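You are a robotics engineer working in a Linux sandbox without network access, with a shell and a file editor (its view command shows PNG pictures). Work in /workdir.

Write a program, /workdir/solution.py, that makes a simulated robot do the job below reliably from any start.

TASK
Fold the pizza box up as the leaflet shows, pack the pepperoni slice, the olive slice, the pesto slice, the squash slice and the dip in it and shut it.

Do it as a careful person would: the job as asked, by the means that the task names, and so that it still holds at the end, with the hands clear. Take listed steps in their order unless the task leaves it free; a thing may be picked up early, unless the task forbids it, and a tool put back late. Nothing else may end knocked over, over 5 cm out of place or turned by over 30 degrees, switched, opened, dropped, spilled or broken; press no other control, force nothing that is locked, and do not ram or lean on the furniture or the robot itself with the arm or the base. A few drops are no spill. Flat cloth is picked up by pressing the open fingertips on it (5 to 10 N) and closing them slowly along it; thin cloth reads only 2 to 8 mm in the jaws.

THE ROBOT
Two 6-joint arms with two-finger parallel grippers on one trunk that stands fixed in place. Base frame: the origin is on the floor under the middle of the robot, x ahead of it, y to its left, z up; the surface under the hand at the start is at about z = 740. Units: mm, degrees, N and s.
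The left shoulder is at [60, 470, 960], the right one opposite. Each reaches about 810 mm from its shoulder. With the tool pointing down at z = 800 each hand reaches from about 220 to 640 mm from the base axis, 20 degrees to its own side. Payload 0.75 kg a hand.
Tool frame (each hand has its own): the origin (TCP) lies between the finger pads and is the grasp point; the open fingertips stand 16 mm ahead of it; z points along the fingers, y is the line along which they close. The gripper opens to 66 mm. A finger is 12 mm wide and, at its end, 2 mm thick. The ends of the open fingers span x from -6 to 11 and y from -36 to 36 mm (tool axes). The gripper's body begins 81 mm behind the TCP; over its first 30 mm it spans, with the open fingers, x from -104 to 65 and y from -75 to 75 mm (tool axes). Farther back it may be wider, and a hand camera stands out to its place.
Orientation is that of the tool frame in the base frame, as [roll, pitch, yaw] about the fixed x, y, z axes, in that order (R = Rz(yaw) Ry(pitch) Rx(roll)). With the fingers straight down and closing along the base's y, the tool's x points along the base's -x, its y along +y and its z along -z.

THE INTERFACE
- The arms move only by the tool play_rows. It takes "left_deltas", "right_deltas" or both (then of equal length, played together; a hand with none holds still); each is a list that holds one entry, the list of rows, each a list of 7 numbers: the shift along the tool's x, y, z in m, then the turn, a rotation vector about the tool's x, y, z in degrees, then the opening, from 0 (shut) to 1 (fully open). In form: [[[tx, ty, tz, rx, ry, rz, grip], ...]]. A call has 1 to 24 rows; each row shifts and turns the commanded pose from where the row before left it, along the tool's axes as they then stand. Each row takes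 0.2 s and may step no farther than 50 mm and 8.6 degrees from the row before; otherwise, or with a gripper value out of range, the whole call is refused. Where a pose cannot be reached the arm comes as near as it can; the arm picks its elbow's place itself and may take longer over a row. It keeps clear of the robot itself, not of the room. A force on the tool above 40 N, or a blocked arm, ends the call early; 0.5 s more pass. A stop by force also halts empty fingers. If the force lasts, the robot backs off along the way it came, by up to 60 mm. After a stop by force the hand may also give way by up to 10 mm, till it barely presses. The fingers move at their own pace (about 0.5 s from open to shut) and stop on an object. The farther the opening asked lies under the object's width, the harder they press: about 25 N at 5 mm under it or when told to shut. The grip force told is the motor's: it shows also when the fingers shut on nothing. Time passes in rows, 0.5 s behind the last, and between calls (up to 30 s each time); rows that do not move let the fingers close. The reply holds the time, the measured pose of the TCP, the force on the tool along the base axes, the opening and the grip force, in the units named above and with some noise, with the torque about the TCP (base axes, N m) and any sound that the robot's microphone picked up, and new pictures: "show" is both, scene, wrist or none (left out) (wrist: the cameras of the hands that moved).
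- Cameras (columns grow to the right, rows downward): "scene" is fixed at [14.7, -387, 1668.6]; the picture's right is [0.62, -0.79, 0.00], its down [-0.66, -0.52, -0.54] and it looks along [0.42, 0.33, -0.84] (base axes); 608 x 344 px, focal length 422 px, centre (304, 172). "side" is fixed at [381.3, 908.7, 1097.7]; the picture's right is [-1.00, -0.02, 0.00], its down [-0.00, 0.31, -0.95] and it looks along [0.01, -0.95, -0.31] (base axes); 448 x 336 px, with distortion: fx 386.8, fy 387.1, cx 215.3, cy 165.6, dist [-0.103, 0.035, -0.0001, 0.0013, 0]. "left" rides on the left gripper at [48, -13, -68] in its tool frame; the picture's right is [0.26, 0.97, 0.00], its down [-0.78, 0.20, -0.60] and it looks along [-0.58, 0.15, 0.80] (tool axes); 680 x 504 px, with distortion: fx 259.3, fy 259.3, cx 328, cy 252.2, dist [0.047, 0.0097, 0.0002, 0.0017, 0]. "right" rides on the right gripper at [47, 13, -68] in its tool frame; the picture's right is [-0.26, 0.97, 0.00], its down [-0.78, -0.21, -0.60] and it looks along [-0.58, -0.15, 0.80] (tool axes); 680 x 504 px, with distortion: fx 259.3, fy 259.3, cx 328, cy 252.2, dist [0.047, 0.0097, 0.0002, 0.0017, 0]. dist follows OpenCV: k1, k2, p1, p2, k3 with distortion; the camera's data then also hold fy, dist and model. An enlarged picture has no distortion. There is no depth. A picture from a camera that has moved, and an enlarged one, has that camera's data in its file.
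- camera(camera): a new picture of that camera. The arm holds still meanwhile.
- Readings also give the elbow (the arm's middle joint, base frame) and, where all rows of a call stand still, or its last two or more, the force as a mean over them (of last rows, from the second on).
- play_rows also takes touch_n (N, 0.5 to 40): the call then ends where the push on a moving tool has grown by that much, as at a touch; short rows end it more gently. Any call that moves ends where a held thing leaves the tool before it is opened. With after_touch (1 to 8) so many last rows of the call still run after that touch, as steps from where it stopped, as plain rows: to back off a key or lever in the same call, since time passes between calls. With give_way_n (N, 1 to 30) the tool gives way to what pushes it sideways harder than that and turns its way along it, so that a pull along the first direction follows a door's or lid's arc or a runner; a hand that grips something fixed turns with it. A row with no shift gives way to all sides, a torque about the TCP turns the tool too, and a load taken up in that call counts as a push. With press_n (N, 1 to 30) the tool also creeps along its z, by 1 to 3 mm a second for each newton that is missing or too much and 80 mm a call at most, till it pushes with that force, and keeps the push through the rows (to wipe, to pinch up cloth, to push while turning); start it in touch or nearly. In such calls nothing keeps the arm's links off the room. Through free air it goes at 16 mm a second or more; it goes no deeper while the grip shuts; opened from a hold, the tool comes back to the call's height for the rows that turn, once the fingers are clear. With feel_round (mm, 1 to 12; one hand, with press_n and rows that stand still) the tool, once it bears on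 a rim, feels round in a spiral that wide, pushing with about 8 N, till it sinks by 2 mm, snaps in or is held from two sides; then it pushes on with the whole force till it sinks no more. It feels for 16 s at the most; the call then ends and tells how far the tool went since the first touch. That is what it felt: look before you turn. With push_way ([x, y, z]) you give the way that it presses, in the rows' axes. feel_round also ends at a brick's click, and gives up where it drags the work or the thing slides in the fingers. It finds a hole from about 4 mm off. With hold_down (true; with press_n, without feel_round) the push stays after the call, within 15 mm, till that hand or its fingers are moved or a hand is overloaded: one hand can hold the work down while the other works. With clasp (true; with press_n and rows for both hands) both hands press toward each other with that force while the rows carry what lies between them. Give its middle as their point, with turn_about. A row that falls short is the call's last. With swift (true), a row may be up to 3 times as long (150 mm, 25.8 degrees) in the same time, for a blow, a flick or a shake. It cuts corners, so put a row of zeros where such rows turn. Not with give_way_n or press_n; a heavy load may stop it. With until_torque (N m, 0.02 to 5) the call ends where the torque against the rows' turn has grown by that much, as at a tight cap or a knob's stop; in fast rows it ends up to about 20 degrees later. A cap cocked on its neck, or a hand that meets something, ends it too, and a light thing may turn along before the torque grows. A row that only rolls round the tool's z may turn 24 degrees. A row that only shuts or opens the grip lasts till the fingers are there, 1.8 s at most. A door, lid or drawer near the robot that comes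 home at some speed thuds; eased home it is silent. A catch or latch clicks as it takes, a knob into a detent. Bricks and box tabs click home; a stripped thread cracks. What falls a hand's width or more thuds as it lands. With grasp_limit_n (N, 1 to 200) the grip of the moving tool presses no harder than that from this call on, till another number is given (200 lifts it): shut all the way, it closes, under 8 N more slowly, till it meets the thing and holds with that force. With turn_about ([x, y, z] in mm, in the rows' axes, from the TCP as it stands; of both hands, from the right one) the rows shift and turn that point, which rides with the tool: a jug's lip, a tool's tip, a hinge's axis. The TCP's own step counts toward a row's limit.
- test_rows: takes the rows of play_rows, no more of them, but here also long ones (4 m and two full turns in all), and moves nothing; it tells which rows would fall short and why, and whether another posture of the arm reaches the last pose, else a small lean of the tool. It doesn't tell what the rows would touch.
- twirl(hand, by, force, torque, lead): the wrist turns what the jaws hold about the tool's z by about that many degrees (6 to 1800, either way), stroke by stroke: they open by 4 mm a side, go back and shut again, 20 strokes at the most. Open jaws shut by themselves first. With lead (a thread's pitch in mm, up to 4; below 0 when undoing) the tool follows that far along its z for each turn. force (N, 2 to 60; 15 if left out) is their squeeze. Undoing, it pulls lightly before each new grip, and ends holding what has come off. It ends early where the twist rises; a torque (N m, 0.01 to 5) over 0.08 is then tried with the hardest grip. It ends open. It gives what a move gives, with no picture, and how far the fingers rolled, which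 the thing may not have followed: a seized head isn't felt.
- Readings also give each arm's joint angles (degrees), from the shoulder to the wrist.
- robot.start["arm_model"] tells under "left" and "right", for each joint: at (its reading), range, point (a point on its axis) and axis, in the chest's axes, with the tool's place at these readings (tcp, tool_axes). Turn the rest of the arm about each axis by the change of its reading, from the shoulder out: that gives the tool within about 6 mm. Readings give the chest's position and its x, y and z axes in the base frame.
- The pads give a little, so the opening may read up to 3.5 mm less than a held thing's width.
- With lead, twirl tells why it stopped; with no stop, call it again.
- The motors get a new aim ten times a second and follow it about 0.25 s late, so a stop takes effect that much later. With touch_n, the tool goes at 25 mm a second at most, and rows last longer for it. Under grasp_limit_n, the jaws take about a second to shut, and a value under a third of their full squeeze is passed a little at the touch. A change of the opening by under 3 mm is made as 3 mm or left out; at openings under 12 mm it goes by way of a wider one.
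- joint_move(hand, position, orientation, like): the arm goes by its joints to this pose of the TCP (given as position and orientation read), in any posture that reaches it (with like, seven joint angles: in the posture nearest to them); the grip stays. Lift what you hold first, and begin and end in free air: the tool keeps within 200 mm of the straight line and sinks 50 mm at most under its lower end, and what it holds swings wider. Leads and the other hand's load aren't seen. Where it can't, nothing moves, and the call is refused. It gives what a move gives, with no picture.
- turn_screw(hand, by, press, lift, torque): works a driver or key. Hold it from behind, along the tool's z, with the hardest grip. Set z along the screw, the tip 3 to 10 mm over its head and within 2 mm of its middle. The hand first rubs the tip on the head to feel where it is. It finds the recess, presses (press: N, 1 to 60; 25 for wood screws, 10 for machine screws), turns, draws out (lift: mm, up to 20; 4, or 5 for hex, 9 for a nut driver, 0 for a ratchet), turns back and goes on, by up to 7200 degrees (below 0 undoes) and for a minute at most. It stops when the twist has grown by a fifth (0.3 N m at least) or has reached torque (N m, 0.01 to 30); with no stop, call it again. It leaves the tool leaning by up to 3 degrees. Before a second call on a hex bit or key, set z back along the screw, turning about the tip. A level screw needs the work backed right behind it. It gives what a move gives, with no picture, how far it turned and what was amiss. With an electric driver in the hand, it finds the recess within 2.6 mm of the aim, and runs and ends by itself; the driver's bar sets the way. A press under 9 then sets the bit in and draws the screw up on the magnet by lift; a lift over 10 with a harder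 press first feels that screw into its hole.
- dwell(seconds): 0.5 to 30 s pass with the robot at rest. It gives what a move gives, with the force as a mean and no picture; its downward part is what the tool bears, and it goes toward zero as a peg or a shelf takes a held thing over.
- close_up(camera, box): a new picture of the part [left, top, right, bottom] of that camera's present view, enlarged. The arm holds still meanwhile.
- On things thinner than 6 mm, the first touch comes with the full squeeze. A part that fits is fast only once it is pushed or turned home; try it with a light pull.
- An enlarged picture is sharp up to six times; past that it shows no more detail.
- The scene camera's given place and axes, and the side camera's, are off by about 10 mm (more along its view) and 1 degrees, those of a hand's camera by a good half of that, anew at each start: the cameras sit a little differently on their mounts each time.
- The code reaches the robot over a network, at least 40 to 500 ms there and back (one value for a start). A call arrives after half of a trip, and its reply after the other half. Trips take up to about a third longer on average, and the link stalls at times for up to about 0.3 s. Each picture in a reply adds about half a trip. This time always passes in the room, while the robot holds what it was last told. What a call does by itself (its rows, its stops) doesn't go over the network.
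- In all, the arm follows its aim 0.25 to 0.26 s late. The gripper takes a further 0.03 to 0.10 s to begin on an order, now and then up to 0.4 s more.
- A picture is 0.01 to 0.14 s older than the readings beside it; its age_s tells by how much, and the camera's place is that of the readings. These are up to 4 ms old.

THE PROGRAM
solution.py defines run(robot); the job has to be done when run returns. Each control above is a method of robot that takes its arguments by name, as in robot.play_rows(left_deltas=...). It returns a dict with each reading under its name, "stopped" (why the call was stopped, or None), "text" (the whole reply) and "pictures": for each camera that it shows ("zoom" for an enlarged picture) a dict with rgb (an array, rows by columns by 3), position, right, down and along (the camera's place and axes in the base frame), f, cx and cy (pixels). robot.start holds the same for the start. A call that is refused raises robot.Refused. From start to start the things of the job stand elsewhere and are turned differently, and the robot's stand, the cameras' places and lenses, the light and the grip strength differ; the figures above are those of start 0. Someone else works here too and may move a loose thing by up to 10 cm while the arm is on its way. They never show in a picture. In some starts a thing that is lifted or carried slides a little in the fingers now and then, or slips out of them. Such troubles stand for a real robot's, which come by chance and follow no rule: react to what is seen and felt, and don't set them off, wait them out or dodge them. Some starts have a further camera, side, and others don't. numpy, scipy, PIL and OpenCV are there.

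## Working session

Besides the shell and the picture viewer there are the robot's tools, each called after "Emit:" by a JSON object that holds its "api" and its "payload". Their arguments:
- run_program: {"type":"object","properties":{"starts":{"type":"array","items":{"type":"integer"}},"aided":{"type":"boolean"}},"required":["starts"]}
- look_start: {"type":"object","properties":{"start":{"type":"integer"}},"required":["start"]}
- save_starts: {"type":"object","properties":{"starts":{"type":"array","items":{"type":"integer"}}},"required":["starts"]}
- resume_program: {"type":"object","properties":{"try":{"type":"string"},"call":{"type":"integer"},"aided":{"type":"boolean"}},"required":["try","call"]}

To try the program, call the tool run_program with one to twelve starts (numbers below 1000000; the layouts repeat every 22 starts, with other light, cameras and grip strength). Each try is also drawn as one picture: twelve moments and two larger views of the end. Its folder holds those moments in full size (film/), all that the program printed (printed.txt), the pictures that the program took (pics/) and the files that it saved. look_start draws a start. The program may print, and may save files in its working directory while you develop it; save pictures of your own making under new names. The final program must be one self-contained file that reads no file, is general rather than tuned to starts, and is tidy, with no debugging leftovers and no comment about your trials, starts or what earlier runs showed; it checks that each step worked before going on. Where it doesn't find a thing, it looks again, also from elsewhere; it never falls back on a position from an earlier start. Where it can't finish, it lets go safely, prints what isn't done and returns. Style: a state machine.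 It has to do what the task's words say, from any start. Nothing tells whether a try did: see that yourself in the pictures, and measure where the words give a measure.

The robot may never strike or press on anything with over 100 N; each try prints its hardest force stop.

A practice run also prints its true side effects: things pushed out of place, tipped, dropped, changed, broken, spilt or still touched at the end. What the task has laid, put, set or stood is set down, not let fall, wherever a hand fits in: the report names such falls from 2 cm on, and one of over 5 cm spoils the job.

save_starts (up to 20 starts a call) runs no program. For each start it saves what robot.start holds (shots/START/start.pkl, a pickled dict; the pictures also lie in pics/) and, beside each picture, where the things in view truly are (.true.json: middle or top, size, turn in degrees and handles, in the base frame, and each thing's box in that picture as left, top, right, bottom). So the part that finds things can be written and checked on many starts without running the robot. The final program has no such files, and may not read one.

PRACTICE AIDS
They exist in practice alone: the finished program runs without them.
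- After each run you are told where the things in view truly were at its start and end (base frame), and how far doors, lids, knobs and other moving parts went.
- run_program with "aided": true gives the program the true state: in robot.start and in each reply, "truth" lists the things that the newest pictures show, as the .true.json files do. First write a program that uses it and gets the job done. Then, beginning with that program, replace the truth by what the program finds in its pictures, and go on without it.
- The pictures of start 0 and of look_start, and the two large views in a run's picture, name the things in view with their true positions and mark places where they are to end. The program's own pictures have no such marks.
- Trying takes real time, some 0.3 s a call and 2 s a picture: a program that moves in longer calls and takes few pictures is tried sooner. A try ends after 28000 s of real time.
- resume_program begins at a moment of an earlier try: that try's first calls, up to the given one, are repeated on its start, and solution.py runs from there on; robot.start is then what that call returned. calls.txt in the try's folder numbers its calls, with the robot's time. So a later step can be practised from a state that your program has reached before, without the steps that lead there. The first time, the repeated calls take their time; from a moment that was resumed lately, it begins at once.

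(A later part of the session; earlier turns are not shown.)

Emit:
{"api": "run_program", "payload": {"starts": [200,201,202,203,204,205,206,207,208,209], "aided": false}}

```text
start 200: the program ran to its end; ended at 1054 s after 522 calls; force stops 0; side effects: none; picture: runs/070_start200/film.png
truly, at the start (base frame, mm): pizza box middle [412.0, 39.0, 741.0], turned -30.0 degrees; pepperoni slice middle [354.0, -247.0, 759.0], turned -102.0 degrees; pizza box inside top [412.0, 40.0, 742.0], turned -30.0 degrees; olive slice middle [339.0, -336.0, 759.0], turned -101.0 degrees; pesto slice middle [461.0, -265.0, 759.0], turned -97.0 degrees; squash slice middle [446.0, -354.0, 759.0], turned -101.0 degrees; dip middle [554.0, -327.0, 760.0], turned -100.0 degrees; pizza box front wall middle [352.0, -66.0, 741.0], turned to -0.0 degrees (shut 90.0, open 0.0); pizza box left side middle [310.0, 96.0, 741.0], turned to 0.0 degrees (shut 90.0, open 0.0); pizza box left front ear middle [250.0, -10.0, 741.0], turned to -0.0 degrees (shut 90.0, open 0.0); pizza box wall top middle [338.0, -91.0, 741.0], turned to -0.0 degrees (shut 90.0, open 0.0); pizza box inner wall middle [324.0, -115.0, 741.0], turned to 0.0 degrees (shut 90.0, open 0.0); pizza box right side middle [513.0, -19.0, 741.0], turned to 0.0 degrees (shut 90.0, open 0.0); pizza box right front ear middle [453.0, -125.0, 741.0], turned to -0.0 degrees (shut 90.0, open 0.0); pizza box back wall middle [471.0, 144.0, 741.0], turned to -0.0 degrees (shut 90.0, open 0.0); pizza box left back ear middle [370.0, 201.0, 741.0], turned to 0.0 degrees (shut 90.0, open 0.0)
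truly, at the end (base frame, mm): pizza box middle [405.0, -79.0, 741.0], turned 3.0 degrees; pepperoni slice middle [362.0, -21.0, 751.0], turned -86.0 degrees; pizza box inside top [405.0, -78.0, 742.0], turned 3.0 degrees; olive slice middle [366.0, -137.0, 751.0], turned -85.0 degrees; pesto slice middle [442.0, -19.0, 751.0], turned -89.0 degrees; squash slice middle [451.0, -129.0, 751.0], turned -83.0 degrees; dip middle [405.0, -77.0, 753.0], turned 174.0 degrees; pizza box wall top middle [410.0, -172.0, 792.0], turned to 93.4 degrees (shut 90.0, open 0.0); pizza box left front ear middle [348.0, -175.0, 766.0], turned to 89.6 degrees (shut 90.0, open 0.0); serving board middle [450.0, -309.0, 745.0], turned -100.0 degrees; pizza box front wall middle [410.0, -175.0, 767.0], turned to 89.5 degrees (shut 90.0, open 0.0); pizza box lid flap middle [409.0, -165.0, 772.0], turned to 87.6 degrees (shut 90.0, open 0.0); pizza box inner wall middle [410.0, -169.0, 767.0], turned to 85.7 degrees (shut 90.0, open 0.0); pizza box right front ear middle [472.0, -169.0, 767.0], turned to 89.6 degrees (shut 90.0, open 0.0); pizza box left lid wing middle [318.0, -81.0, 772.0], turned to 89.3 degrees (shut 90.0, open 0.0); pizza box left side middle [314.0, -84.0, 767.0], turned to 89.8 degrees (shut 90.0, open 0.0)
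truly, parts that move: pizza box front wall turns from 90 (shut) to 0 (open) degrees: -0 at the start, -0.1 to 91.2 on the way, 89.5 at the end; pizza box left side turns from 90 (shut) to 0 (open) degrees: 0 at the start, 0 to 136.4 on the way, 89.8 at the end; pizza box left front ear turns from 90 (shut) to 0 (open) degrees: -0 at the start, -1.6 to 166.8 on the way, 89.6 at the end; pizza box wall top turns from 90 (shut) to 0 (open) degrees: -0 at the start, -0.1 to 93.5 on the way, 93.4 at the end; pizza box inner wall turns from 90 (shut) to 0 (open) degrees: 0 at the start, 0 to 110.6 on the way, 85.7 at the end; pizza box right side turns from 90 (shut) to 0 (open) degrees: 0 at the start, 0 to 135.8 on the way, 89.6 at the end; pizza box right front ear turns from 90 (shut) to 0 (open) degrees: -0 at the start, -0.7 to 169.3 on the way, 89.6 at the end; pizza box back wall turns from 90 (shut) to 0 (open) degrees: -0 at the start, -1.1 to 26.4 on the way, 26.1 at the end
The box is folded, packed and shut.

start 201: the program ran to its end; ended at 1343 s after 590 calls; force stops 0; side effects: none; picture: runs/070_start201/film.png
truly, at the start (base frame, mm): pizza box middle [412.0, 37.0, 741.0], turned 38.0 degrees; pepperoni slice middle [337.0, -290.0, 759.0], turned -86.0 degrees; pizza box inside top [411.0, 38.0, 742.0], turned 38.0 degrees; olive slice middle [347.0, -379.0, 759.0], turned -85.0 degrees; pesto slice middle [445.0, -279.0, 759.0], turned -81.0 degrees; squash slice middle [454.0, -368.0, 759.0], turned -85.0 degrees; dip middle [551.0, -313.0, 760.0], turned -84.0 degrees; pizza box left side middle [321.0, -36.0, 741.0], turned to 0.0 degrees (shut 90.0, open 0.0); pizza box left back ear middle [246.0, 59.0,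 741.0], turned to 0.0 degrees (shut 90.0, open 0.0); pizza box left front ear middle [397.0, -131.0, 741.0], turned to -0.0 degrees (shut 90.0, open 0.0); pizza box back wall middle [337.0, 132.0, 741.0], turned to -0.0 degrees (shut 90.0, open 0.0); pizza box front wall middle [487.0, -58.0, 741.0], turned to -0.0 degrees (shut 90.0, open 0.0); pizza box left lid wing middle [178.0, 159.0, 741.0], turned to 0.0 degrees (shut 90.0, open 0.0); serving board middle [446.0, -324.0, 745.0], turned -84.0 degrees; pizza box wall top middle [505.0, -80.0, 741.0], turned to -0.0 degrees (shut 90.0, open 0.0); pizza box inner wall middle [522.0, -102.0, 741.0], turned to -0.0 degrees (shut 90.0, open 0.0)
truly, at the end (base frame, mm): pizza box middle [405.0, -95.0, 741.0], turned 1.0 degrees; pepperoni slice middle [358.0, -36.0, 751.0], turned -87.0 degrees; pizza box inside top [404.0, -93.0, 742.0], turned 1.0 degrees; olive slice middle [365.0, -149.0, 751.0], turned -87.0 degrees; pesto slice middle [444.0, -33.0, 751.0], turned -93.0 degrees; squash slice middle [450.0, -150.0, 751.0], turned -79.0 degrees; dip middle [403.0, -91.0, 753.0], turned -171.0 degrees; pizza box wall top middle [406.0, -188.0, 792.0], turned to 92.1 degrees (shut 90.0, open 0.0); pizza box left front ear middle [344.0, -189.0, 767.0], turned to 89.6 degrees (shut 90.0, open 0.0); pizza box lid flap middle [406.0, -180.0, 788.0], turned to 90.6 degrees (shut 90.0, open 0.0); serving board middle [446.0, -324.0, 745.0], turned -84.0 degrees; pizza box front wall middle [406.0, -191.0, 767.0], turned to 89.5 degrees (shut 90.0, open 0.0); pizza box inner wall middle [406.0, -185.0, 767.0], turned to 87.1 degrees (shut 90.0, open 0.0); pizza box right front ear middle [468.0, -187.0, 767.0],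 turned to 89.6 degrees (shut 90.0, open 0.0); pizza box left lid wing middle [317.0, -95.0, 780.0], turned to 88.5 degrees (shut 90.0, open 0.0); pizza box lid middle [404.0, -88.0, 800.0], turned to 87.4 degrees (shut 90.0, open 0.0)
truly, parts that move: pizza box left side turns from 90 (shut) to 0 (open) degrees: 0 at the start, 0 to 139.1 on the way, 89.5 at the end; pizza box left back ear turns from 90 (shut) to 0 (open) degrees: 0 at the start, -6.6 to 168.2 on the way, 90 at the end; pizza box left front ear turns from 90 (shut) to 0 (open) degrees: -0 at the start, -6.6 to 168 on the way, 89.6 at the end; pizza box back wall turns from 90 (shut) to 0 (open) degrees: -0 at the start, -1.2 to 87.3 on the way, 87.3 at the end; pizza box front wall turns from 90 (shut) to 0 (open) degrees: -0 at the start, -0.1 to 90.7 on the way, 89.5 at the end; pizza box left lid wing turns from 90 (shut) to 0 (open) degrees: 0 at the start, 0 to 172 on the way, 88.5 at the end; pizza box wall top turns from 90 (shut) to 0 (open) degrees: -0 at the start, -0.1 to 92.1 on the way, 92.1 at the end; pizza box inner wall turns from 90 (shut) to 0 (open) degrees: -0 at the start, -0 to 109.1 on the way, 87.1 at the end
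Not done: shut the lid

start 202: the program ran to its end; ended at 1170 s after 557 calls; force stops 0; side effects: none; picture: runs/070_start202/film.png
truly, at the start (base frame, mm): pizza box middle [380.0, 55.0, 741.0], turned 21.0 degrees; pepperoni slice middle [371.0, -273.0, 759.0], turned -99.0 degrees; pizza box inside top [379.0, 56.0, 742.0], turned 21.0 degrees; olive slice middle [360.0, -362.0, 759.0], turned -98.0 degrees; pesto slice middle [478.0, -286.0, 759.0], turned -94.0 degrees; squash slice middle [467.0, -375.0, 759.0], turned -98.0 degrees; dip middle [574.0, -343.0, 760.0], turned -97.0 degrees; pizza box left side middle [271.0, 14.0, 741.0], turned to 0.0 degrees (shut 90.0, open 0.0); pizza box left front ear middle [314.0, -101.0, 741.0], turned to -0.0 degrees (shut 90.0, open 0.0); pizza box left back ear middle [229.0, 126.0, 741.0], turned to 0.0 degrees (shut 90.0, open 0.0); pizza box front wall middle [423.0, -59.0, 741.0], turned to -0.0 degrees (shut 90.0, open 0.0); serving board middle [470.0, -330.0, 745.0], turned -97.0 degrees; pizza box wall top middle [432.0, -85.0, 741.0], turned to -0.0 degrees (shut 90.0, open 0.0); pizza box back wall middle [337.0, 168.0, 741.0], turned to -0.0 degrees (shut 90.0, open 0.0); pizza box inner wall middle [442.0, -111.0, 741.0], turned to -0.0 degrees (shut 90.0, open 0.0); pizza box right side middle [489.0, 96.0, 741.0], turned to 0.0 degrees (shut 90.0, open 0.0)
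truly, at the end (base frame, mm): pizza box middle [403.0, -82.0, 741.0], turned 0.0 degrees; pepperoni slice middle [361.0, -20.0, 751.0], turned -91.0 degrees; pizza box inside top [403.0, -80.0, 742.0], turned 0.0 degrees; olive slice middle [361.0, -133.0, 751.0], turned -88.0 degrees; pesto slice middle [445.0, -22.0, 751.0], turned -93.0 degrees; squash slice middle [447.0, -134.0, 751.0], turned -85.0 degrees; dip middle [403.0, -78.0, 753.0], turned 174.0 degrees; pizza box wall top middle [403.0, -175.0, 792.0], turned to 91.7 degrees (shut 90.0, open 0.0); pizza box left front ear middle [342.0, -175.0, 766.0], turned to 89.6 degrees (shut 90.0, open 0.0); serving board middle [470.0, -330.0, 745.0], turned -97.0 degrees; pizza box front wall middle [403.0, -178.0, 767.0], turned to 89.5 degrees (shut 90.0, open 0.0); pizza box inner wall middle [403.0, -172.0, 767.0], turned to 87.5 degrees (shut 90.0, open 0.0); pizza box lid flap middle [403.0, -168.0, 764.0], turned to 85.5 degrees (shut 90.0, open 0.0); pizza box right front ear middle [466.0, -174.0, 767.0], turned to 89.6 degrees (shut 90.0, open 0.0); pizza box left side middle [312.0, -83.0, 767.0], turned to 90.8 degrees (shut 90.0, open 0.0); pizza box lid middle [403.0, -76.0, 789.0], turned to 94.3 degrees (shut 90.0, open 0.0)
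truly, parts that move: pizza box left side turns from 90 (shut) to 0 (open) degrees: 0 at the start, 0 to 139.7 on the way, 90.8 at the end; pizza box left front ear turns from 90 (shut) to 0 (open) degrees: -0 at the start, -8 to 166.5 on the way, 89.6 at the end; pizza box left back ear turns from 90 (shut) to 0 (open) degrees: 0 at the start, -7.9 to 168.6 on the way, 89.5 at the end; pizza box front wall turns from 90 (shut) to 0 (open) degrees: -0 at the start, -0.1 to 90.7 on the way, 89.5 at the end; pizza box wall top turns from 90 (shut) to 0 (open) degrees: -0 at the start, -0.3 to 91.8 on the way, 91.7 at the end; pizza box back wall turns from 90 (shut) to 0 (open) degrees: -0 at the start, -1.1 to 87.7 on the way, 87.7 at the end; pizza box inner wall turns from 90 (shut) to 0 (open) degrees: -0 at the start, -0 to 110.3 on the way, 87.5 at the end; pizza box right side turns from 90 (shut) to 0 (open) degrees: 0 at the start, 0 to 135.8 on the way, 89.4 at the end
The box is folded, packed and shut.

start 203: the program ran to its end; ended at 1127 s after 547 calls; force stops 0; side effects: none; picture: runs/070_start203/film.png
truly, at the start (base frame, mm): pizza box middle [408.0, 18.0, 741.0], turned -8.0 degrees; pepperoni slice middle [353.0, -253.0, 759.0], turned -100.0 degrees; pizza box inside top [409.0, 19.0, 742.0], turned -8.0 degrees; olive slice middle [340.0, -342.0, 759.0], turned -99.0 degrees; pesto slice middle [460.0, -268.0, 759.0], turned -95.0 degrees; squash slice middle [447.0, -357.0, 759.0], turned -99.0 degrees; dip middle [555.0, -326.0, 760.0], turned -98.0 degrees; pizza box left front ear middle [277.0, -87.0, 741.0], turned to -0.0 degrees (shut 90.0, open 0.0); pizza box left side middle [293.0, 34.0,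 741.0], turned to 0.0 degrees (shut 90.0, open 0.0); pizza box front wall middle [392.0, -102.0, 741.0], turned to -0.0 degrees (shut 90.0, open 0.0); pizza box wall top middle [388.0, -130.0, 741.0], turned to -0.0 degrees (shut 90.0, open 0.0); pizza box inner wall middle [385.0, -157.0, 741.0], turned to 0.0 degrees (shut 90.0, open 0.0); pizza box left back ear middle [309.0, 153.0, 741.0], turned to 0.0 degrees (shut 90.0, open 0.0); serving board middle [451.0, -312.0, 745.0], turned -98.0 degrees; pizza box back wall middle [425.0, 138.0, 741.0], turned to -0.0 degrees (shut 90.0, open 0.0); pizza box right front ear middle [507.0, -119.0, 741.0], turned to -0.0 degrees (shut 90.0, open 0.0)
truly, at the end (base frame, mm): pizza box middle [401.0, -81.0, 741.0], turned 2.0 degrees; pepperoni slice middle [359.0, -21.0, 751.0], turned -87.0 degrees; pizza box inside top [401.0, -79.0, 742.0], turned 2.0 degrees; olive slice middle [362.0, -137.0, 751.0], turned -88.0 degrees; pesto slice middle [441.0, -21.0, 751.0], turned -89.0 degrees; squash slice middle [445.0, -132.0, 751.0], turned -84.0 degrees; dip middle [401.0, -79.0, 753.0], turned 174.0 degrees; pizza box wall top middle [404.0, -173.0, 792.0], turned to 91.8 degrees (shut 90.0, open 0.0); serving board middle [451.0, -312.0, 745.0], turned -98.0 degrees; pizza box left front ear middle [342.0, -176.0, 767.0], turned to 89.6 degrees (shut 90.0, open 0.0); pizza box front wall middle [404.0, -176.0, 767.0], turned to 89.5 degrees (shut 90.0, open 0.0); pizza box inner wall middle [404.0, -170.0, 767.0], turned to 87.4 degrees (shut 90.0, open 0.0); pizza box lid flap middle [404.0, -166.0, 764.0], turned to 85.6 degrees (shut 90.0, open 0.0); pizza box right front ear middle [466.0, -171.0, 767.0],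 turned to 89.6 degrees (shut 90.0, open 0.0); pizza box left side middle [309.0, -84.0, 767.0], turned to 89.5 degrees (shut 90.0, open 0.0); pizza box left lid wing middle [313.0, -80.0, 768.0], turned to 90.0 degrees (shut 90.0, open 0.0)
truly, parts that move: pizza box left front ear turns from 90 (shut) to 0 (open) degrees: -0 at the start, -5.2 to 167.5 on the way, 89.6 at the end; pizza box left side turns from 90 (shut) to 0 (open) degrees: 0 at the start, 0 to 138.4 on the way, 89.5 at the end; pizza box front wall turns from 90 (shut) to 0 (open) degrees: -0 at the start, -0.1 to 90.7 on the way, 89.5 at the end; pizza box wall top turns from 90 (shut) to 0 (open) degrees: -0 at the start, -0.1 to 91.9 on the way, 91.8 at the end; pizza box inner wall turns from 90 (shut) to 0 (open) degrees: 0 at the start, 0 to 109.6 on the way, 87.4 at the end; pizza box left back ear turns from 90 (shut) to 0 (open) degrees: 0 at the start, -5.2 to 167.1 on the way, 89.5 at the end; pizza box back wall turns from 90 (shut) to 0 (open) degrees: -0 at the start, -1.2 to 87.7 on the way, 87.7 at the end; pizza box right front ear turns from 90 (shut) to 0 (open) degrees: -0 at the start, -0.9 to 166.8 on the way, 89.6 at the end
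The box is folded, packed and shut.

start 204: the program ran to its end; ended at 1108 s after 528 calls; force stops 0; side effects: none; picture: runs/070_start204/film.png
truly, at the start (base frame, mm): pizza box middle [366.0, 38.0, 741.0], turned 2.0 degrees; pepperoni slice middle [312.0, -312.0, 759.0], turned -89.0 degrees; pizza box inside top [366.0, 39.0, 742.0], turned 2.0 degrees; olive slice middle [317.0, -402.0, 759.0], turned -88.0 degrees; pesto slice middle [419.0, -306.0, 759.0], turned -84.0 degrees; squash slice middle [425.0, -396.0, 759.0], turned -88.0 degrees; dip middle [524.0, -345.0, 760.0], turned -87.0 degrees; pizza box left front ear middle [254.0, -88.0, 741.0], turned to -0.0 degrees (shut 90.0, open 0.0); pizza box left side middle [249.0, 34.0, 741.0], turned to 0.0 degrees (shut 90.0, open 0.0); pizza box front wall middle [370.0, -83.0, 741.0], turned to -0.0 degrees (shut 90.0, open 0.0); pizza box wall top middle [371.0, -111.0, 741.0], turned to -0.0 degrees (shut 90.0, open 0.0); pizza box inner wall middle [372.0, -139.0, 741.0], turned to 0.0 degrees (shut 90.0, open 0.0); serving board middle [419.0, -351.0, 745.0], turned -87.0 degrees; pizza box left back ear middle [246.0, 154.0, 741.0], turned to 0.0 degrees (shut 90.0, open 0.0); pizza box right front ear middle [486.0, -80.0, 741.0], turned to -0.0 degrees (shut 90.0, open 0.0); pizza box right side middle [482.0, 42.0, 741.0], turned to 0.0 degrees (shut 90.0, open 0.0)
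truly, at the end (base frame, mm): pizza box middle [411.0, 75.0, 741.0], turned 1.0 degrees; pepperoni slice middle [312.0, -312.0, 759.0], turned -89.0 degrees; pizza box inside top [411.0, 76.0, 743.0], turned 1.0 degrees; olive slice middle [317.0, -402.0, 759.0], turned -88.0 degrees; pesto slice middle [419.0, -306.0, 759.0], turned -84.0 degrees; squash slice middle [425.0, -396.0, 759.0], turned -88.0 degrees; dip middle [524.0, -345.0, 760.0], turned -87.0 degrees; pizza box left lid wing middle [300.0, 315.0, 742.0], turned to 1.2 degrees (shut 90.0, open 0.0); serving board middle [419.0, -351.0, 745.0], turned -87.0 degrees; pizza box lid middle [408.0, 312.0, 741.0], turned to 0.0 degrees (shut 90.0, open 0.0); pizza box lid flap middle [406.0, 425.0, 741.0], turned to 0.0 degrees (shut 90.0, open 0.0); pizza box left back ear middle [342.0, 169.0, 770.0], turned to 84.5 degrees (shut 90.0, open 0.0); pizza box back wall middle [409.0, 196.0, 741.0], turned to -0.0 degrees (shut 90.0, open 0.0); pizza box right lid wing middle [515.0, 318.0, 741.0], turned to 0.2 degrees (shut 90.0, open 0.0); pizza box right back ear middle [478.0, 171.0, 771.0], turned to 84.6 degrees (shut 90.0, open 0.0); pizza box inner wall middle [413.0, -72.0, 787.0], turned to 55.6 degrees (shut 90.0, open 0.0)
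truly, parts that move: pizza box left front ear turns from 90 (shut) to 0 (open) degrees: -0 at the start, -6.9 to 166.5 on the way, 90.1 at the end; pizza box left side turns from 90 (shut) to 0 (open) degrees: 0 at the start, 0 to 139.2 on the way, 82.2 at the end; pizza box front wall turns from 90 (shut) to 0 (open) degrees: -0 at the start, -0.1 to 90.6 on the way, 20.4 at the end; pizza box wall top turns from 90 (shut) to 0 (open) degrees: -0 at the start, -8.1 to 75.5 on the way, 15 at the end; pizza box inner wall turns from 90 (shut) to 0 (open) degrees: 0 at the start, 0 to 127.1 on the way, 55.6 at the end; pizza box left back ear turns from 90 (shut) to 0 (open) degrees: 0 at the start, -6.9 to 167.3 on the way, 84.5 at the end; pizza box right front ear turns from 90 (shut) to 0 (open) degrees: -0 at the start, -0.1 to 166.2 on the way, 88.7 at the end; pizza box right side turns from 90 (shut) to 0 (open) degrees: 0 at the start, 0 to 135.4 on the way, 79.5 at the end
raise the front wall: a move was cut short: stopped in row 10 (right hand): the held thing left the to
tuck the inner wall in: a move was cut short: stopped in row 6 (right hand): the held thing left the too
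tuck the inner wall in: the box is not where it was
Not done: tuck the inner wall in; fold the near wing; fold the far wing; fold the lid flap; raise the back wall; find the board again; pack the pepperoni slice; pack the olive slice; pack the pesto slice; pack the squash slice; make room for the dip; pack the dip; shut the lid

start 205: the program ran to its end; ended at 1445 s after 618 calls; force stops 0; side effects: none; picture: runs/070_start205/film.png
truly, at the start (base frame, mm): pizza box middle [400.0, -3.0, 741.0], turned 33.0 degrees; pepperoni slice middle [303.0, -269.0, 759.0], turned -96.0 degrees; pizza box inside top [399.0, -2.0, 742.0], turned 33.0 degrees; olive slice middle [297.0, -359.0, 759.0], turned -95.0 degrees; pesto slice middle [411.0, -276.0, 759.0], turned -91.0 degrees; squash slice middle [404.0, -366.0, 759.0], turned -95.0 degrees; dip middle [509.0, -328.0, 760.0], turned -94.0 degrees; pizza box left side middle [302.0, -66.0, 741.0], turned to 0.0 degrees (shut 90.0, open 0.0); pizza box left back ear middle [237.0, 36.0, 741.0], turned to 0.0 degrees (shut 90.0, open 0.0); pizza box back wall middle [335.0, 99.0, 741.0], turned to -0.0 degrees (shut 90.0, open 0.0); pizza box left front ear middle [368.0, -168.0, 741.0], turned to -0.0 degrees (shut 90.0, open 0.0); pizza box left lid wing middle [180.0, 142.0, 741.0], turned to 0.0 degrees (shut 90.0, open 0.0); pizza box front wall middle [465.0, -105.0, 741.0], turned to -0.0 degrees (shut 90.0, open 0.0); pizza box lid middle [272.0, 197.0, 741.0], turned to 0.0 degrees (shut 90.0, open 0.0); pizza box right side middle [498.0, 60.0, 741.0], turned to 0.0 degrees (shut 90.0, open 0.0); pizza box wall top middle [480.0, -128.0, 741.0], turned to -0.0 degrees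 (shut 90.0, open 0.0)
truly, at the end (base frame, mm): pizza box middle [401.0, -78.0, 741.0], turned 2.0 degrees; pepperoni slice middle [364.0, -17.0, 751.0], turned -92.0 degrees; pizza box inside top [401.0, -77.0, 742.0], turned 2.0 degrees; olive slice middle [360.0, -132.0, 751.0], turned -86.0 degrees; pesto slice middle [446.0, -19.0, 751.0], turned -93.0 degrees; squash slice middle [444.0, -128.0, 751.0], turned -85.0 degrees; dip middle [401.0, -72.0, 753.0], turned 177.0 degrees; serving board middle [405.0, -321.0, 745.0], turned -94.0 degrees; pizza box wall top middle [403.0, -171.0, 792.0], turned to 92.1 degrees (shut 90.0, open 0.0); pizza box left front ear middle [341.0, -173.0, 767.0], turned to 89.6 degrees (shut 90.0, open 0.0); pizza box front wall middle [404.0, -174.0, 767.0], turned to 89.5 degrees (shut 90.0, open 0.0); pizza box lid flap middle [403.0, -164.0, 771.0], turned to 87.5 degrees (shut 90.0, open 0.0); pizza box inner wall middle [403.0, -168.0, 767.0], turned to 87.1 degrees (shut 90.0, open 0.0); pizza box right front ear middle [466.0, -169.0, 767.0], turned to 89.6 degrees (shut 90.0, open 0.0); pizza box left lid wing middle [314.0, -78.0, 772.0], turned to 91.0 degrees (shut 90.0, open 0.0); pizza box left side middle [309.0, -81.0, 767.0], turned to 89.5 degrees (shut 90.0, open 0.0)
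truly, parts that move: pizza box left side turns from 90 (shut) to 0 (open) degrees: 0 at the start, 0 to 139.8 on the way, 89.5 at the end; pizza box left back ear turns from 90 (shut) to 0 (open) degrees: 0 at the start, -8 to 166.3 on the way, 89.5 at the end; pizza box back wall turns from 90 (shut) to 0 (open) degrees: -0 at the start, -1 to 26.6 on the way, 26.3 at the end; pizza box left front ear turns from 90 (shut) to 0 (open) degrees: -0 at the start, -8 to 165.6 on the way, 89.6 at the end; pizza box left lid wing turns from 90 (shut) to 0 (open) degrees: 0 at the start, 0 to 172 on the way, 91 at the end; pizza box front wall turns from 90 (shut) to 0 (open) degrees: -0 at the start, -0.1 to 90.6 on the way, 89.5 at the end; pizza box lid turns from 90 (shut) to 0 (open) degrees: 0 at the start, 0 to 94.4 on the way, 92.3 at the end; pizza box right side turns from 90 (shut) to 0 (open) degrees: 0 at the start, -0.1 to 136.4 on the way, 89.5 at the end
The box is folded, packed and shut.

start 206: the program ran to its end; ended at 1271 s after 556 calls; force stops 0; side effects: none; picture: runs/070_start206/film.png
truly, at the start (base frame, mm): pizza box middle [355.0, 49.0, 741.0], turned 3.0 degrees; pepperoni slice middle [327.0, -290.0, 759.0], turned -89.0 degrees; pizza box inside top [355.0, 51.0, 742.0], turned 3.0 degrees; olive slice middle [332.0, -380.0, 759.0], turned -88.0 degrees; pesto slice middle [434.0, -284.0, 759.0], turned -84.0 degrees; squash slice middle [440.0, -374.0, 759.0], turned -88.0 degrees; dip middle [539.0, -322.0, 760.0], turned -87.0 degrees; pizza box left front ear middle [245.0, -78.0, 741.0], turned to -0.0 degrees (shut 90.0, open 0.0); pizza box front wall middle [361.0, -72.0, 741.0], turned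 to -0.0 degrees (shut 90.0, open 0.0); pizza box left side middle [239.0, 44.0, 741.0], turned to 0.0 degrees (shut 90.0, open 0.0); pizza box wall top middle [362.0, -100.0, 741.0], turned to -0.0 degrees (shut 90.0, open 0.0); pizza box inner wall middle [364.0, -128.0, 741.0], turned to -0.0 degrees (shut 90.0, open 0.0); pizza box right front ear middle [477.0, -67.0, 741.0], turned to -0.0 degrees (shut 90.0, open 0.0); pizza box left back ear middle [234.0, 164.0, 741.0], turned to 0.0 degrees (shut 90.0, open 0.0); pizza box right side middle [472.0, 54.0, 741.0], turned to 0.0 degrees (shut 90.0, open 0.0); pizza box back wall middle [350.0, 170.0, 741.0], turned to -0.0 degrees (shut 90.0, open 0.0)
truly, at the end (base frame, mm): pizza box middle [404.0, -75.0, 741.0], turned 2.0 degrees; pepperoni slice middle [359.0, -15.0, 751.0], turned -87.0 degrees; pizza box inside top [404.0, -74.0, 742.0], turned 2.0 degrees; olive slice middle [366.0, -131.0, 751.0], turned -84.0 degrees; pesto slice middle [445.0, -16.0, 751.0], turned -92.0 degrees; squash slice middle [450.0, -123.0, 751.0], turned -82.0 degrees; dip middle [405.0, -72.0, 753.0], turned -174.0 degrees; serving board middle [434.0, -329.0, 745.0], turned -87.0 degrees; pizza box wall top middle [408.0, -168.0, 792.0], turned to 90.8 degrees (shut 90.0, open 0.0); pizza box left front ear middle [346.0, -171.0, 767.0], turned to 89.6 degrees (shut 90.0, open 0.0); pizza box front wall middle [408.0, -171.0, 767.0], turned to 89.4 degrees (shut 90.0, open 0.0); pizza box lid flap middle [408.0, -161.0, 770.0], turned to 87.4 degrees (shut 90.0, open 0.0); pizza box inner wall middle [408.0, -165.0, 767.0], turned to 88.4 degrees (shut 90.0, open 0.0); pizza box right front ear middle [470.0, -165.0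, 767.0], turned to 89.6 degrees (shut 90.0, open 0.0); pizza box left lid wing middle [317.0, -76.0, 771.0], turned to 90.9 degrees (shut 90.0, open 0.0); pizza box left side middle [312.0, -79.0, 767.0], turned to 89.5 degrees (shut 90.0, open 0.0)
truly, parts that move: pizza box left front ear turns from 90 (shut) to 0 (open) degrees: -0 at the start, -6.7 to 165.5 on the way, 89.6 at the end; pizza box front wall turns from 90 (shut) to 0 (open) degrees: -0 at the start, -0.1 to 90.8 on the way, 89.4 at the end; pizza box left side turns from 90 (shut) to 0 (open) degrees: 0 at the start, 0 to 139.1 on the way, 89.5 at the end; pizza box wall top turns from 90 (shut) to 0 (open) degrees: -0 at the start, -0.1 to 92 on the way, 90.8 at the end; pizza box inner wall turns from 90 (shut) to 0 (open) degrees: -0 at the start, -0.2 to 109.3 on the way, 88.4 at the end; pizza box right front ear turns from 90 (shut) to 0 (open) degrees: -0 at the start, -0.6 to 166.1 on the way, 89.6 at the end; pizza box left back ear turns from 90 (shut) to 0 (open) degrees: 0 at the start, -6.7 to 167.4 on the way, 91.7 at the end; pizza box right side turns from 90 (shut) to 0 (open) degrees: 0 at the start, 0 to 135.7 on the way, 89.5 at the end
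raise the front wall: a move was cut short: stopped in row 4 (right hand): the held thing left the too
pack the squash slice: the squash slice has been moved
The box is folded, packed and shut.

start 207: the program ran to its end; ended at 1316 s after 619 calls; force stops 0; side effects: none; picture: runs/070_start207/film.png
truly, at the start (base frame, mm): pizza box middle [372.0, -7.0, 741.0], turned 20.0 degrees; pepperoni slice middle [276.0, -283.0, 759.0], turned -88.0 degrees; pizza box inside top [371.0, -5.0, 742.0], turned 20.0 degrees; olive slice middle [284.0, -373.0, 759.0], turned -86.0 degrees; pesto slice middle [384.0, -274.0, 759.0], turned -83.0 degrees; squash slice middle [391.0, -364.0, 759.0], turned -87.0 degrees; dip middle [489.0, -311.0, 760.0], turned -85.0 degrees; pizza box left side middle [262.0, -47.0, 741.0], turned to 0.0 degrees (shut 90.0, open 0.0); pizza box left front ear middle [305.0, -162.0, 741.0], turned to -0.0 degrees (shut 90.0, open 0.0); pizza box left back ear middle [221.0, 66.0, 741.0], turned to 0.0 degrees (shut 90.0, open 0.0); pizza box front wall middle [414.0, -120.0, 741.0], turned to -0.0 degrees (shut 90.0, open 0.0); pizza box back wall middle [330.0, 107.0, 741.0], turned to -0.0 degrees (shut 90.0, open 0.0); pizza box wall top middle [423.0, -147.0, 741.0], turned to -0.0 degrees (shut 90.0, open 0.0); pizza box inner wall middle [433.0, -173.0, 741.0], turned to -0.0 degrees (shut 90.0, open 0.0); serving board middle [385.0, -319.0, 745.0], turned -85.0 degrees; pizza box right side middle [481.0, 34.0, 741.0], turned to 0.0 degrees (shut 90.0, open 0.0)
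truly, at the end (base frame, mm): pizza box middle [407.0, -84.0, 741.0], turned 2.0 degrees; pepperoni slice middle [362.0, -26.0, 751.0], turned -87.0 degrees; pizza box inside top [407.0, -83.0, 742.0], turned 2.0 degrees; olive slice middle [366.0, -139.0, 751.0], turned -87.0 degrees; pesto slice middle [448.0, -24.0, 751.0], turned -91.0 degrees; squash slice middle [448.0, -135.0, 751.0], turned -84.0 degrees; dip middle [410.0, -83.0, 753.0], turned -173.0 degrees; serving board middle [385.0, -319.0, 745.0], turned -85.0 degrees; pizza box wall top middle [410.0, -177.0, 792.0], turned to 92.7 degrees (shut 90.0, open 0.0); pizza box left front ear middle [348.0, -179.0, 767.0], turned to 89.6 degrees (shut 90.0, open 0.0); pizza box front wall middle [410.0, -180.0, 767.0], turned to 89.5 degrees (shut 90.0, open 0.0); pizza box lid flap middle [410.0, -170.0, 772.0], turned to 87.9 degrees (shut 90.0, open 0.0); pizza box inner wall middle [410.0, -174.0, 767.0], turned to 86.5 degrees (shut 90.0, open 0.0); pizza box right front ear middle [472.0, -175.0, 767.0], turned to 89.6 degrees (shut 90.0, open 0.0); pizza box left lid wing middle [319.0, -84.0, 772.0], turned to 88.8 degrees (shut 90.0, open 0.0); pizza box left side middle [316.0, -87.0, 767.0], turned to 89.5 degrees (shut 90.0, open 0.0)
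truly, parts that move: pizza box left side turns from 90 (shut) to 0 (open) degrees: 0 at the start, 0 to 139 on the way, 89.5 at the end; pizza box left front ear turns from 90 (shut) to 0 (open) degrees: -0 at the start, -6.4 to 168.2 on the way, 89.6 at the end; pizza box left back ear turns from 90 (shut) to 0 (open) degrees: 0 at the start, -6.3 to 168.1 on the way, 90.8 at the end; pizza box front wall turns from 90 (shut) to 0 (open) degrees: -0 at the start, -0.1 to 91 on the way, 89.5 at the end; pizza box back wall turns from 90 (shut) to 0 (open) degrees: -0 at the start, -1.2 to 24.2 on the way, 24 at the end; pizza box wall top turns from 90 (shut) to 0 (open) degrees: -0 at the start, -0.1 to 92.7 on the way, 92.7 at the end; pizza box inner wall turns from 90 (shut) to 0 (open) degrees: -0 at the start, -0 to 109.4 on the way, 86.5 at the end; pizza box right side turns from 90 (shut) to 0 (open) degrees: 0 at the start, 0 to 137.5 on the way, 89.5 at the end
pack the olive slice: the olive slice has been moved
The box is folded, packed and shut.

start 208: the program ran to its end; ended at 1086 s after 515 calls; force stops 0; side effects: none; picture: runs/070_start208/film.png
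truly, at the start (base frame, mm): pizza box middle [381.0, 26.0, 741.0], turned 26.0 degrees; pepperoni slice middle [275.0, -267.0, 759.0], turned -90.0 degrees; pizza box inside top [380.0, 28.0, 742.0], turned 26.0 degrees; olive slice middle [278.0, -357.0, 759.0], turned -89.0 degrees; pesto slice middle [382.0, -263.0, 759.0], turned -85.0 degrees; squash slice middle [386.0, -353.0, 759.0], turned -89.0 degrees; dip middle [486.0, -304.0, 760.0], turned -88.0 degrees; pizza box left side middle [277.0, -26.0, 741.0], turned to 0.0 degrees (shut 90.0, open 0.0); pizza box left front ear middle [331.0, -135.0, 741.0], turned to -0.0 degrees (shut 90.0, open 0.0); pizza box left back ear middle [223.0, 82.0, 741.0], turned to 0.0 degrees (shut 90.0, open 0.0); pizza box front wall middle [435.0, -82.0, 741.0], turned to -0.0 degrees (shut 90.0, open 0.0); serving board middle [381.0, -308.0, 745.0], turned -88.0 degrees; pizza box back wall middle [327.0, 135.0, 741.0], turned to -0.0 degrees (shut 90.0, open 0.0); pizza box wall top middle [448.0, -107.0, 741.0], turned to -0.0 degrees (shut 90.0, open 0.0); pizza box inner wall middle [460.0, -132.0, 741.0], turned to -0.0 degrees (shut 90.0, open 0.0); pizza box right side middle [485.0, 78.0, 741.0], turned to 0.0 degrees (shut 90.0, open 0.0)
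truly, at the end (base frame, mm): pizza box middle [400.0, -88.0, 741.0], turned 2.0 degrees; pepperoni slice middle [356.0, -30.0, 751.0], turned -87.0 degrees; pizza box inside top [400.0, -87.0, 742.0], turned 2.0 degrees; olive slice middle [361.0, -142.0, 751.0], turned -88.0 degrees; pesto slice middle [439.0, -29.0, 751.0], turned -89.0 degrees; squash slice middle [443.0, -138.0, 751.0], turned -85.0 degrees; dip middle [401.0, -83.0, 753.0], turned -175.0 degrees; serving board middle [381.0, -308.0, 745.0], turned -88.0 degrees; pizza box wall top middle [404.0, -181.0, 792.0], turned to 93.2 degrees (shut 90.0, open 0.0); pizza box left front ear middle [342.0, -183.0, 766.0], turned to 89.6 degrees (shut 90.0, open 0.0); pizza box front wall middle [404.0, -184.0, 767.0], turned to 89.5 degrees (shut 90.0, open 0.0); pizza box inner wall middle [404.0, -178.0, 767.0], turned to 86.0 degrees (shut 90.0, open 0.0); pizza box lid flap middle [404.0, -174.0, 764.0], turned to 85.5 degrees (shut 90.0, open 0.0); pizza box right front ear middle [466.0, -178.0, 767.0], turned to 89.6 degrees (shut 90.0, open 0.0); pizza box left side middle [309.0, -92.0, 767.0], turned to 90.4 degrees (shut 90.0, open 0.0); pizza box left lid wing middle [312.0, -88.0, 768.0], turned to 89.3 degrees (shut 90.0, open 0.0)
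truly, parts that move: pizza box left side turns from 90 (shut) to 0 (open) degrees: 0 at the start, 0 to 137.9 on the way, 90.4 at the end; pizza box left front ear turns from 90 (shut) to 0 (open) degrees: -0 at the start, -4.2 to 167.3 on the way, 89.6 at the end; pizza box left back ear turns from 90 (shut) to 0 (open) degrees: 0 at the start, -4.2 to 167.8 on the way, 89.5 at the end; pizza box front wall turns from 90 (shut) to 0 (open) degrees: -0 at the start, -0.1 to 90.9 on the way, 89.5 at the end; pizza box back wall turns from 90 (shut) to 0 (open) degrees: -0 at the start, -1.2 to 87.7 on the way, 87.7 at the end; pizza box wall top turns from 90 (shut) to 0 (open) degrees: -0 at the start, -0.1 to 93.2 on the way, 93.2 at the end; pizza box inner wall turns from 90 (shut) to 0 (open) degrees: -0 at the start, -0 to 110.1 on the way, 86 at the end; pizza box right side turns from 90 (shut) to 0 (open) degrees: 0 at the start, 0 to 135.8 on the way, 89.5 at the end
The box is folded, packed and shut.

start 209: the program ran to its end; ended at 1524 s after 745 calls; force stops 0; side effects: none; picture: runs/070_start209/film.png
truly, at the start (base frame, mm): pizza box middle [389.0, 58.0, 741.0], turned -22.0 degrees; pepperoni slice middle [299.0, -259.0, 759.0], turned -93.0 degrees; pizza box inside top [390.0, 59.0, 742.0], turned -22.0 degrees; olive slice middle [297.0, -349.0, 759.0], turned -92.0 degrees; pesto slice middle [407.0, -261.0, 759.0], turned -88.0 degrees; squash slice middle [405.0, -351.0, 759.0], turned -93.0 degrees; dip middle [508.0, -308.0, 760.0], turned -91.0 degrees; pizza box left front ear middle [235.0, -11.0, 741.0], turned to -0.0 degrees (shut 90.0, open 0.0); pizza box front wall middle [343.0, -54.0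, 741.0], turned to -0.0 degrees (shut 90.0, open 0.0); pizza box wall top middle [333.0, -80.0, 741.0], turned to -0.0 degrees (shut 90.0, open 0.0); pizza box inner wall middle [322.0, -106.0, 741.0], turned to 0.0 degrees (shut 90.0, open 0.0); pizza box left side middle [281.0, 102.0, 741.0], turned to 0.0 degrees (shut 90.0, open 0.0); pizza box right front ear middle [451.0, -99.0, 741.0], turned to -0.0 degrees (shut 90.0, open 0.0); pizza box right side middle [497.0, 14.0, 741.0], turned to 0.0 degrees (shut 90.0, open 0.0); pizza box left back ear middle [327.0, 214.0, 741.0], turned to 0.0 degrees (shut 90.0, open 0.0); serving board middle [403.0, -306.0, 745.0], turned -91.0 degrees
truly, at the end (base frame, mm): pizza box middle [394.0, -75.0, 741.0], turned 2.0 degrees; pepperoni slice middle [347.0, -17.0, 751.0], turned -89.0 degrees; pizza box inside top [394.0, -74.0, 742.0], turned 2.0 degrees; olive slice middle [355.0, -130.0, 751.0], turned -88.0 degrees; pesto slice middle [427.0, -15.0, 751.0], turned -90.0 degrees; squash slice middle [433.0, -125.0, 751.0], turned -84.0 degrees; dip middle [394.0, -70.0, 753.0], turned -178.0 degrees; serving board middle [403.0, -306.0, 745.0], turned -91.0 degrees; pizza box wall top middle [398.0, -168.0, 792.0], turned to 90.5 degrees (shut 90.0, open 0.0); pizza box left front ear middle [336.0, -170.0, 767.0], turned to 89.6 degrees (shut 90.0, open 0.0); pizza box front wall middle [398.0, -171.0, 767.0], turned to 89.4 degrees (shut 90.0, open 0.0); pizza box inner wall middle [398.0, -165.0, 767.0], turned to 88.7 degrees (shut 90.0, open 0.0); pizza box lid flap middle [398.0, -161.0, 764.0], turned to 85.9 degrees (shut 90.0, open 0.0); pizza box right front ear middle [460.0, -166.0, 767.0], turned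 to 89.6 degrees (shut 90.0, open 0.0); pizza box left side middle [303.0, -79.0, 767.0], turned to 89.5 degrees (shut 90.0, open 0.0); pizza box left lid wing middle [307.0, -75.0, 768.0], turned to 89.5 degrees (shut 90.0, open 0.0)
truly, parts that move: pizza box left front ear turns from 90 (shut) to 0 (open) degrees: -0 at the start, -5.1 to 167.8 on the way, 89.6 at the end; pizza box front wall turns from 90 (shut) to 0 (open) degrees: -0 at the start, -0.1 to 90.9 on the way, 89.4 at the end; pizza box wall top turns from 90 (shut) to 0 (open) degrees: -0 at the start, -0.1 to 91.9 on the way, 90.5 at the end; pizza box inner wall turns from 90 (shut) to 0 (open) degrees: 0 at the start, 0 to 110.2 on the way, 88.7 at the end; pizza box left side turns from 90 (shut) to 0 (open) degrees: 0 at the start, -0.1 to 138.4 on the way, 89.5 at the end; pizza box right front ear turns from 90 (shut) to 0 (open) degrees: -0 at the start, -2.7 to 167.7 on the way, 89.6 at the end; pizza box right side turns from 90 (shut) to 0 (open) degrees: 0 at the start, 0 to 137 on the way, 89.3 at the end; pizza box left back ear turns from 90 (shut) to 0 (open) degrees: 0 at the start, -5.1 to 165.4 on the way, 89.9 at the end
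pack the pepperoni slice: the pepperoni slice has been moved
The box is folded, packed and shut.
```

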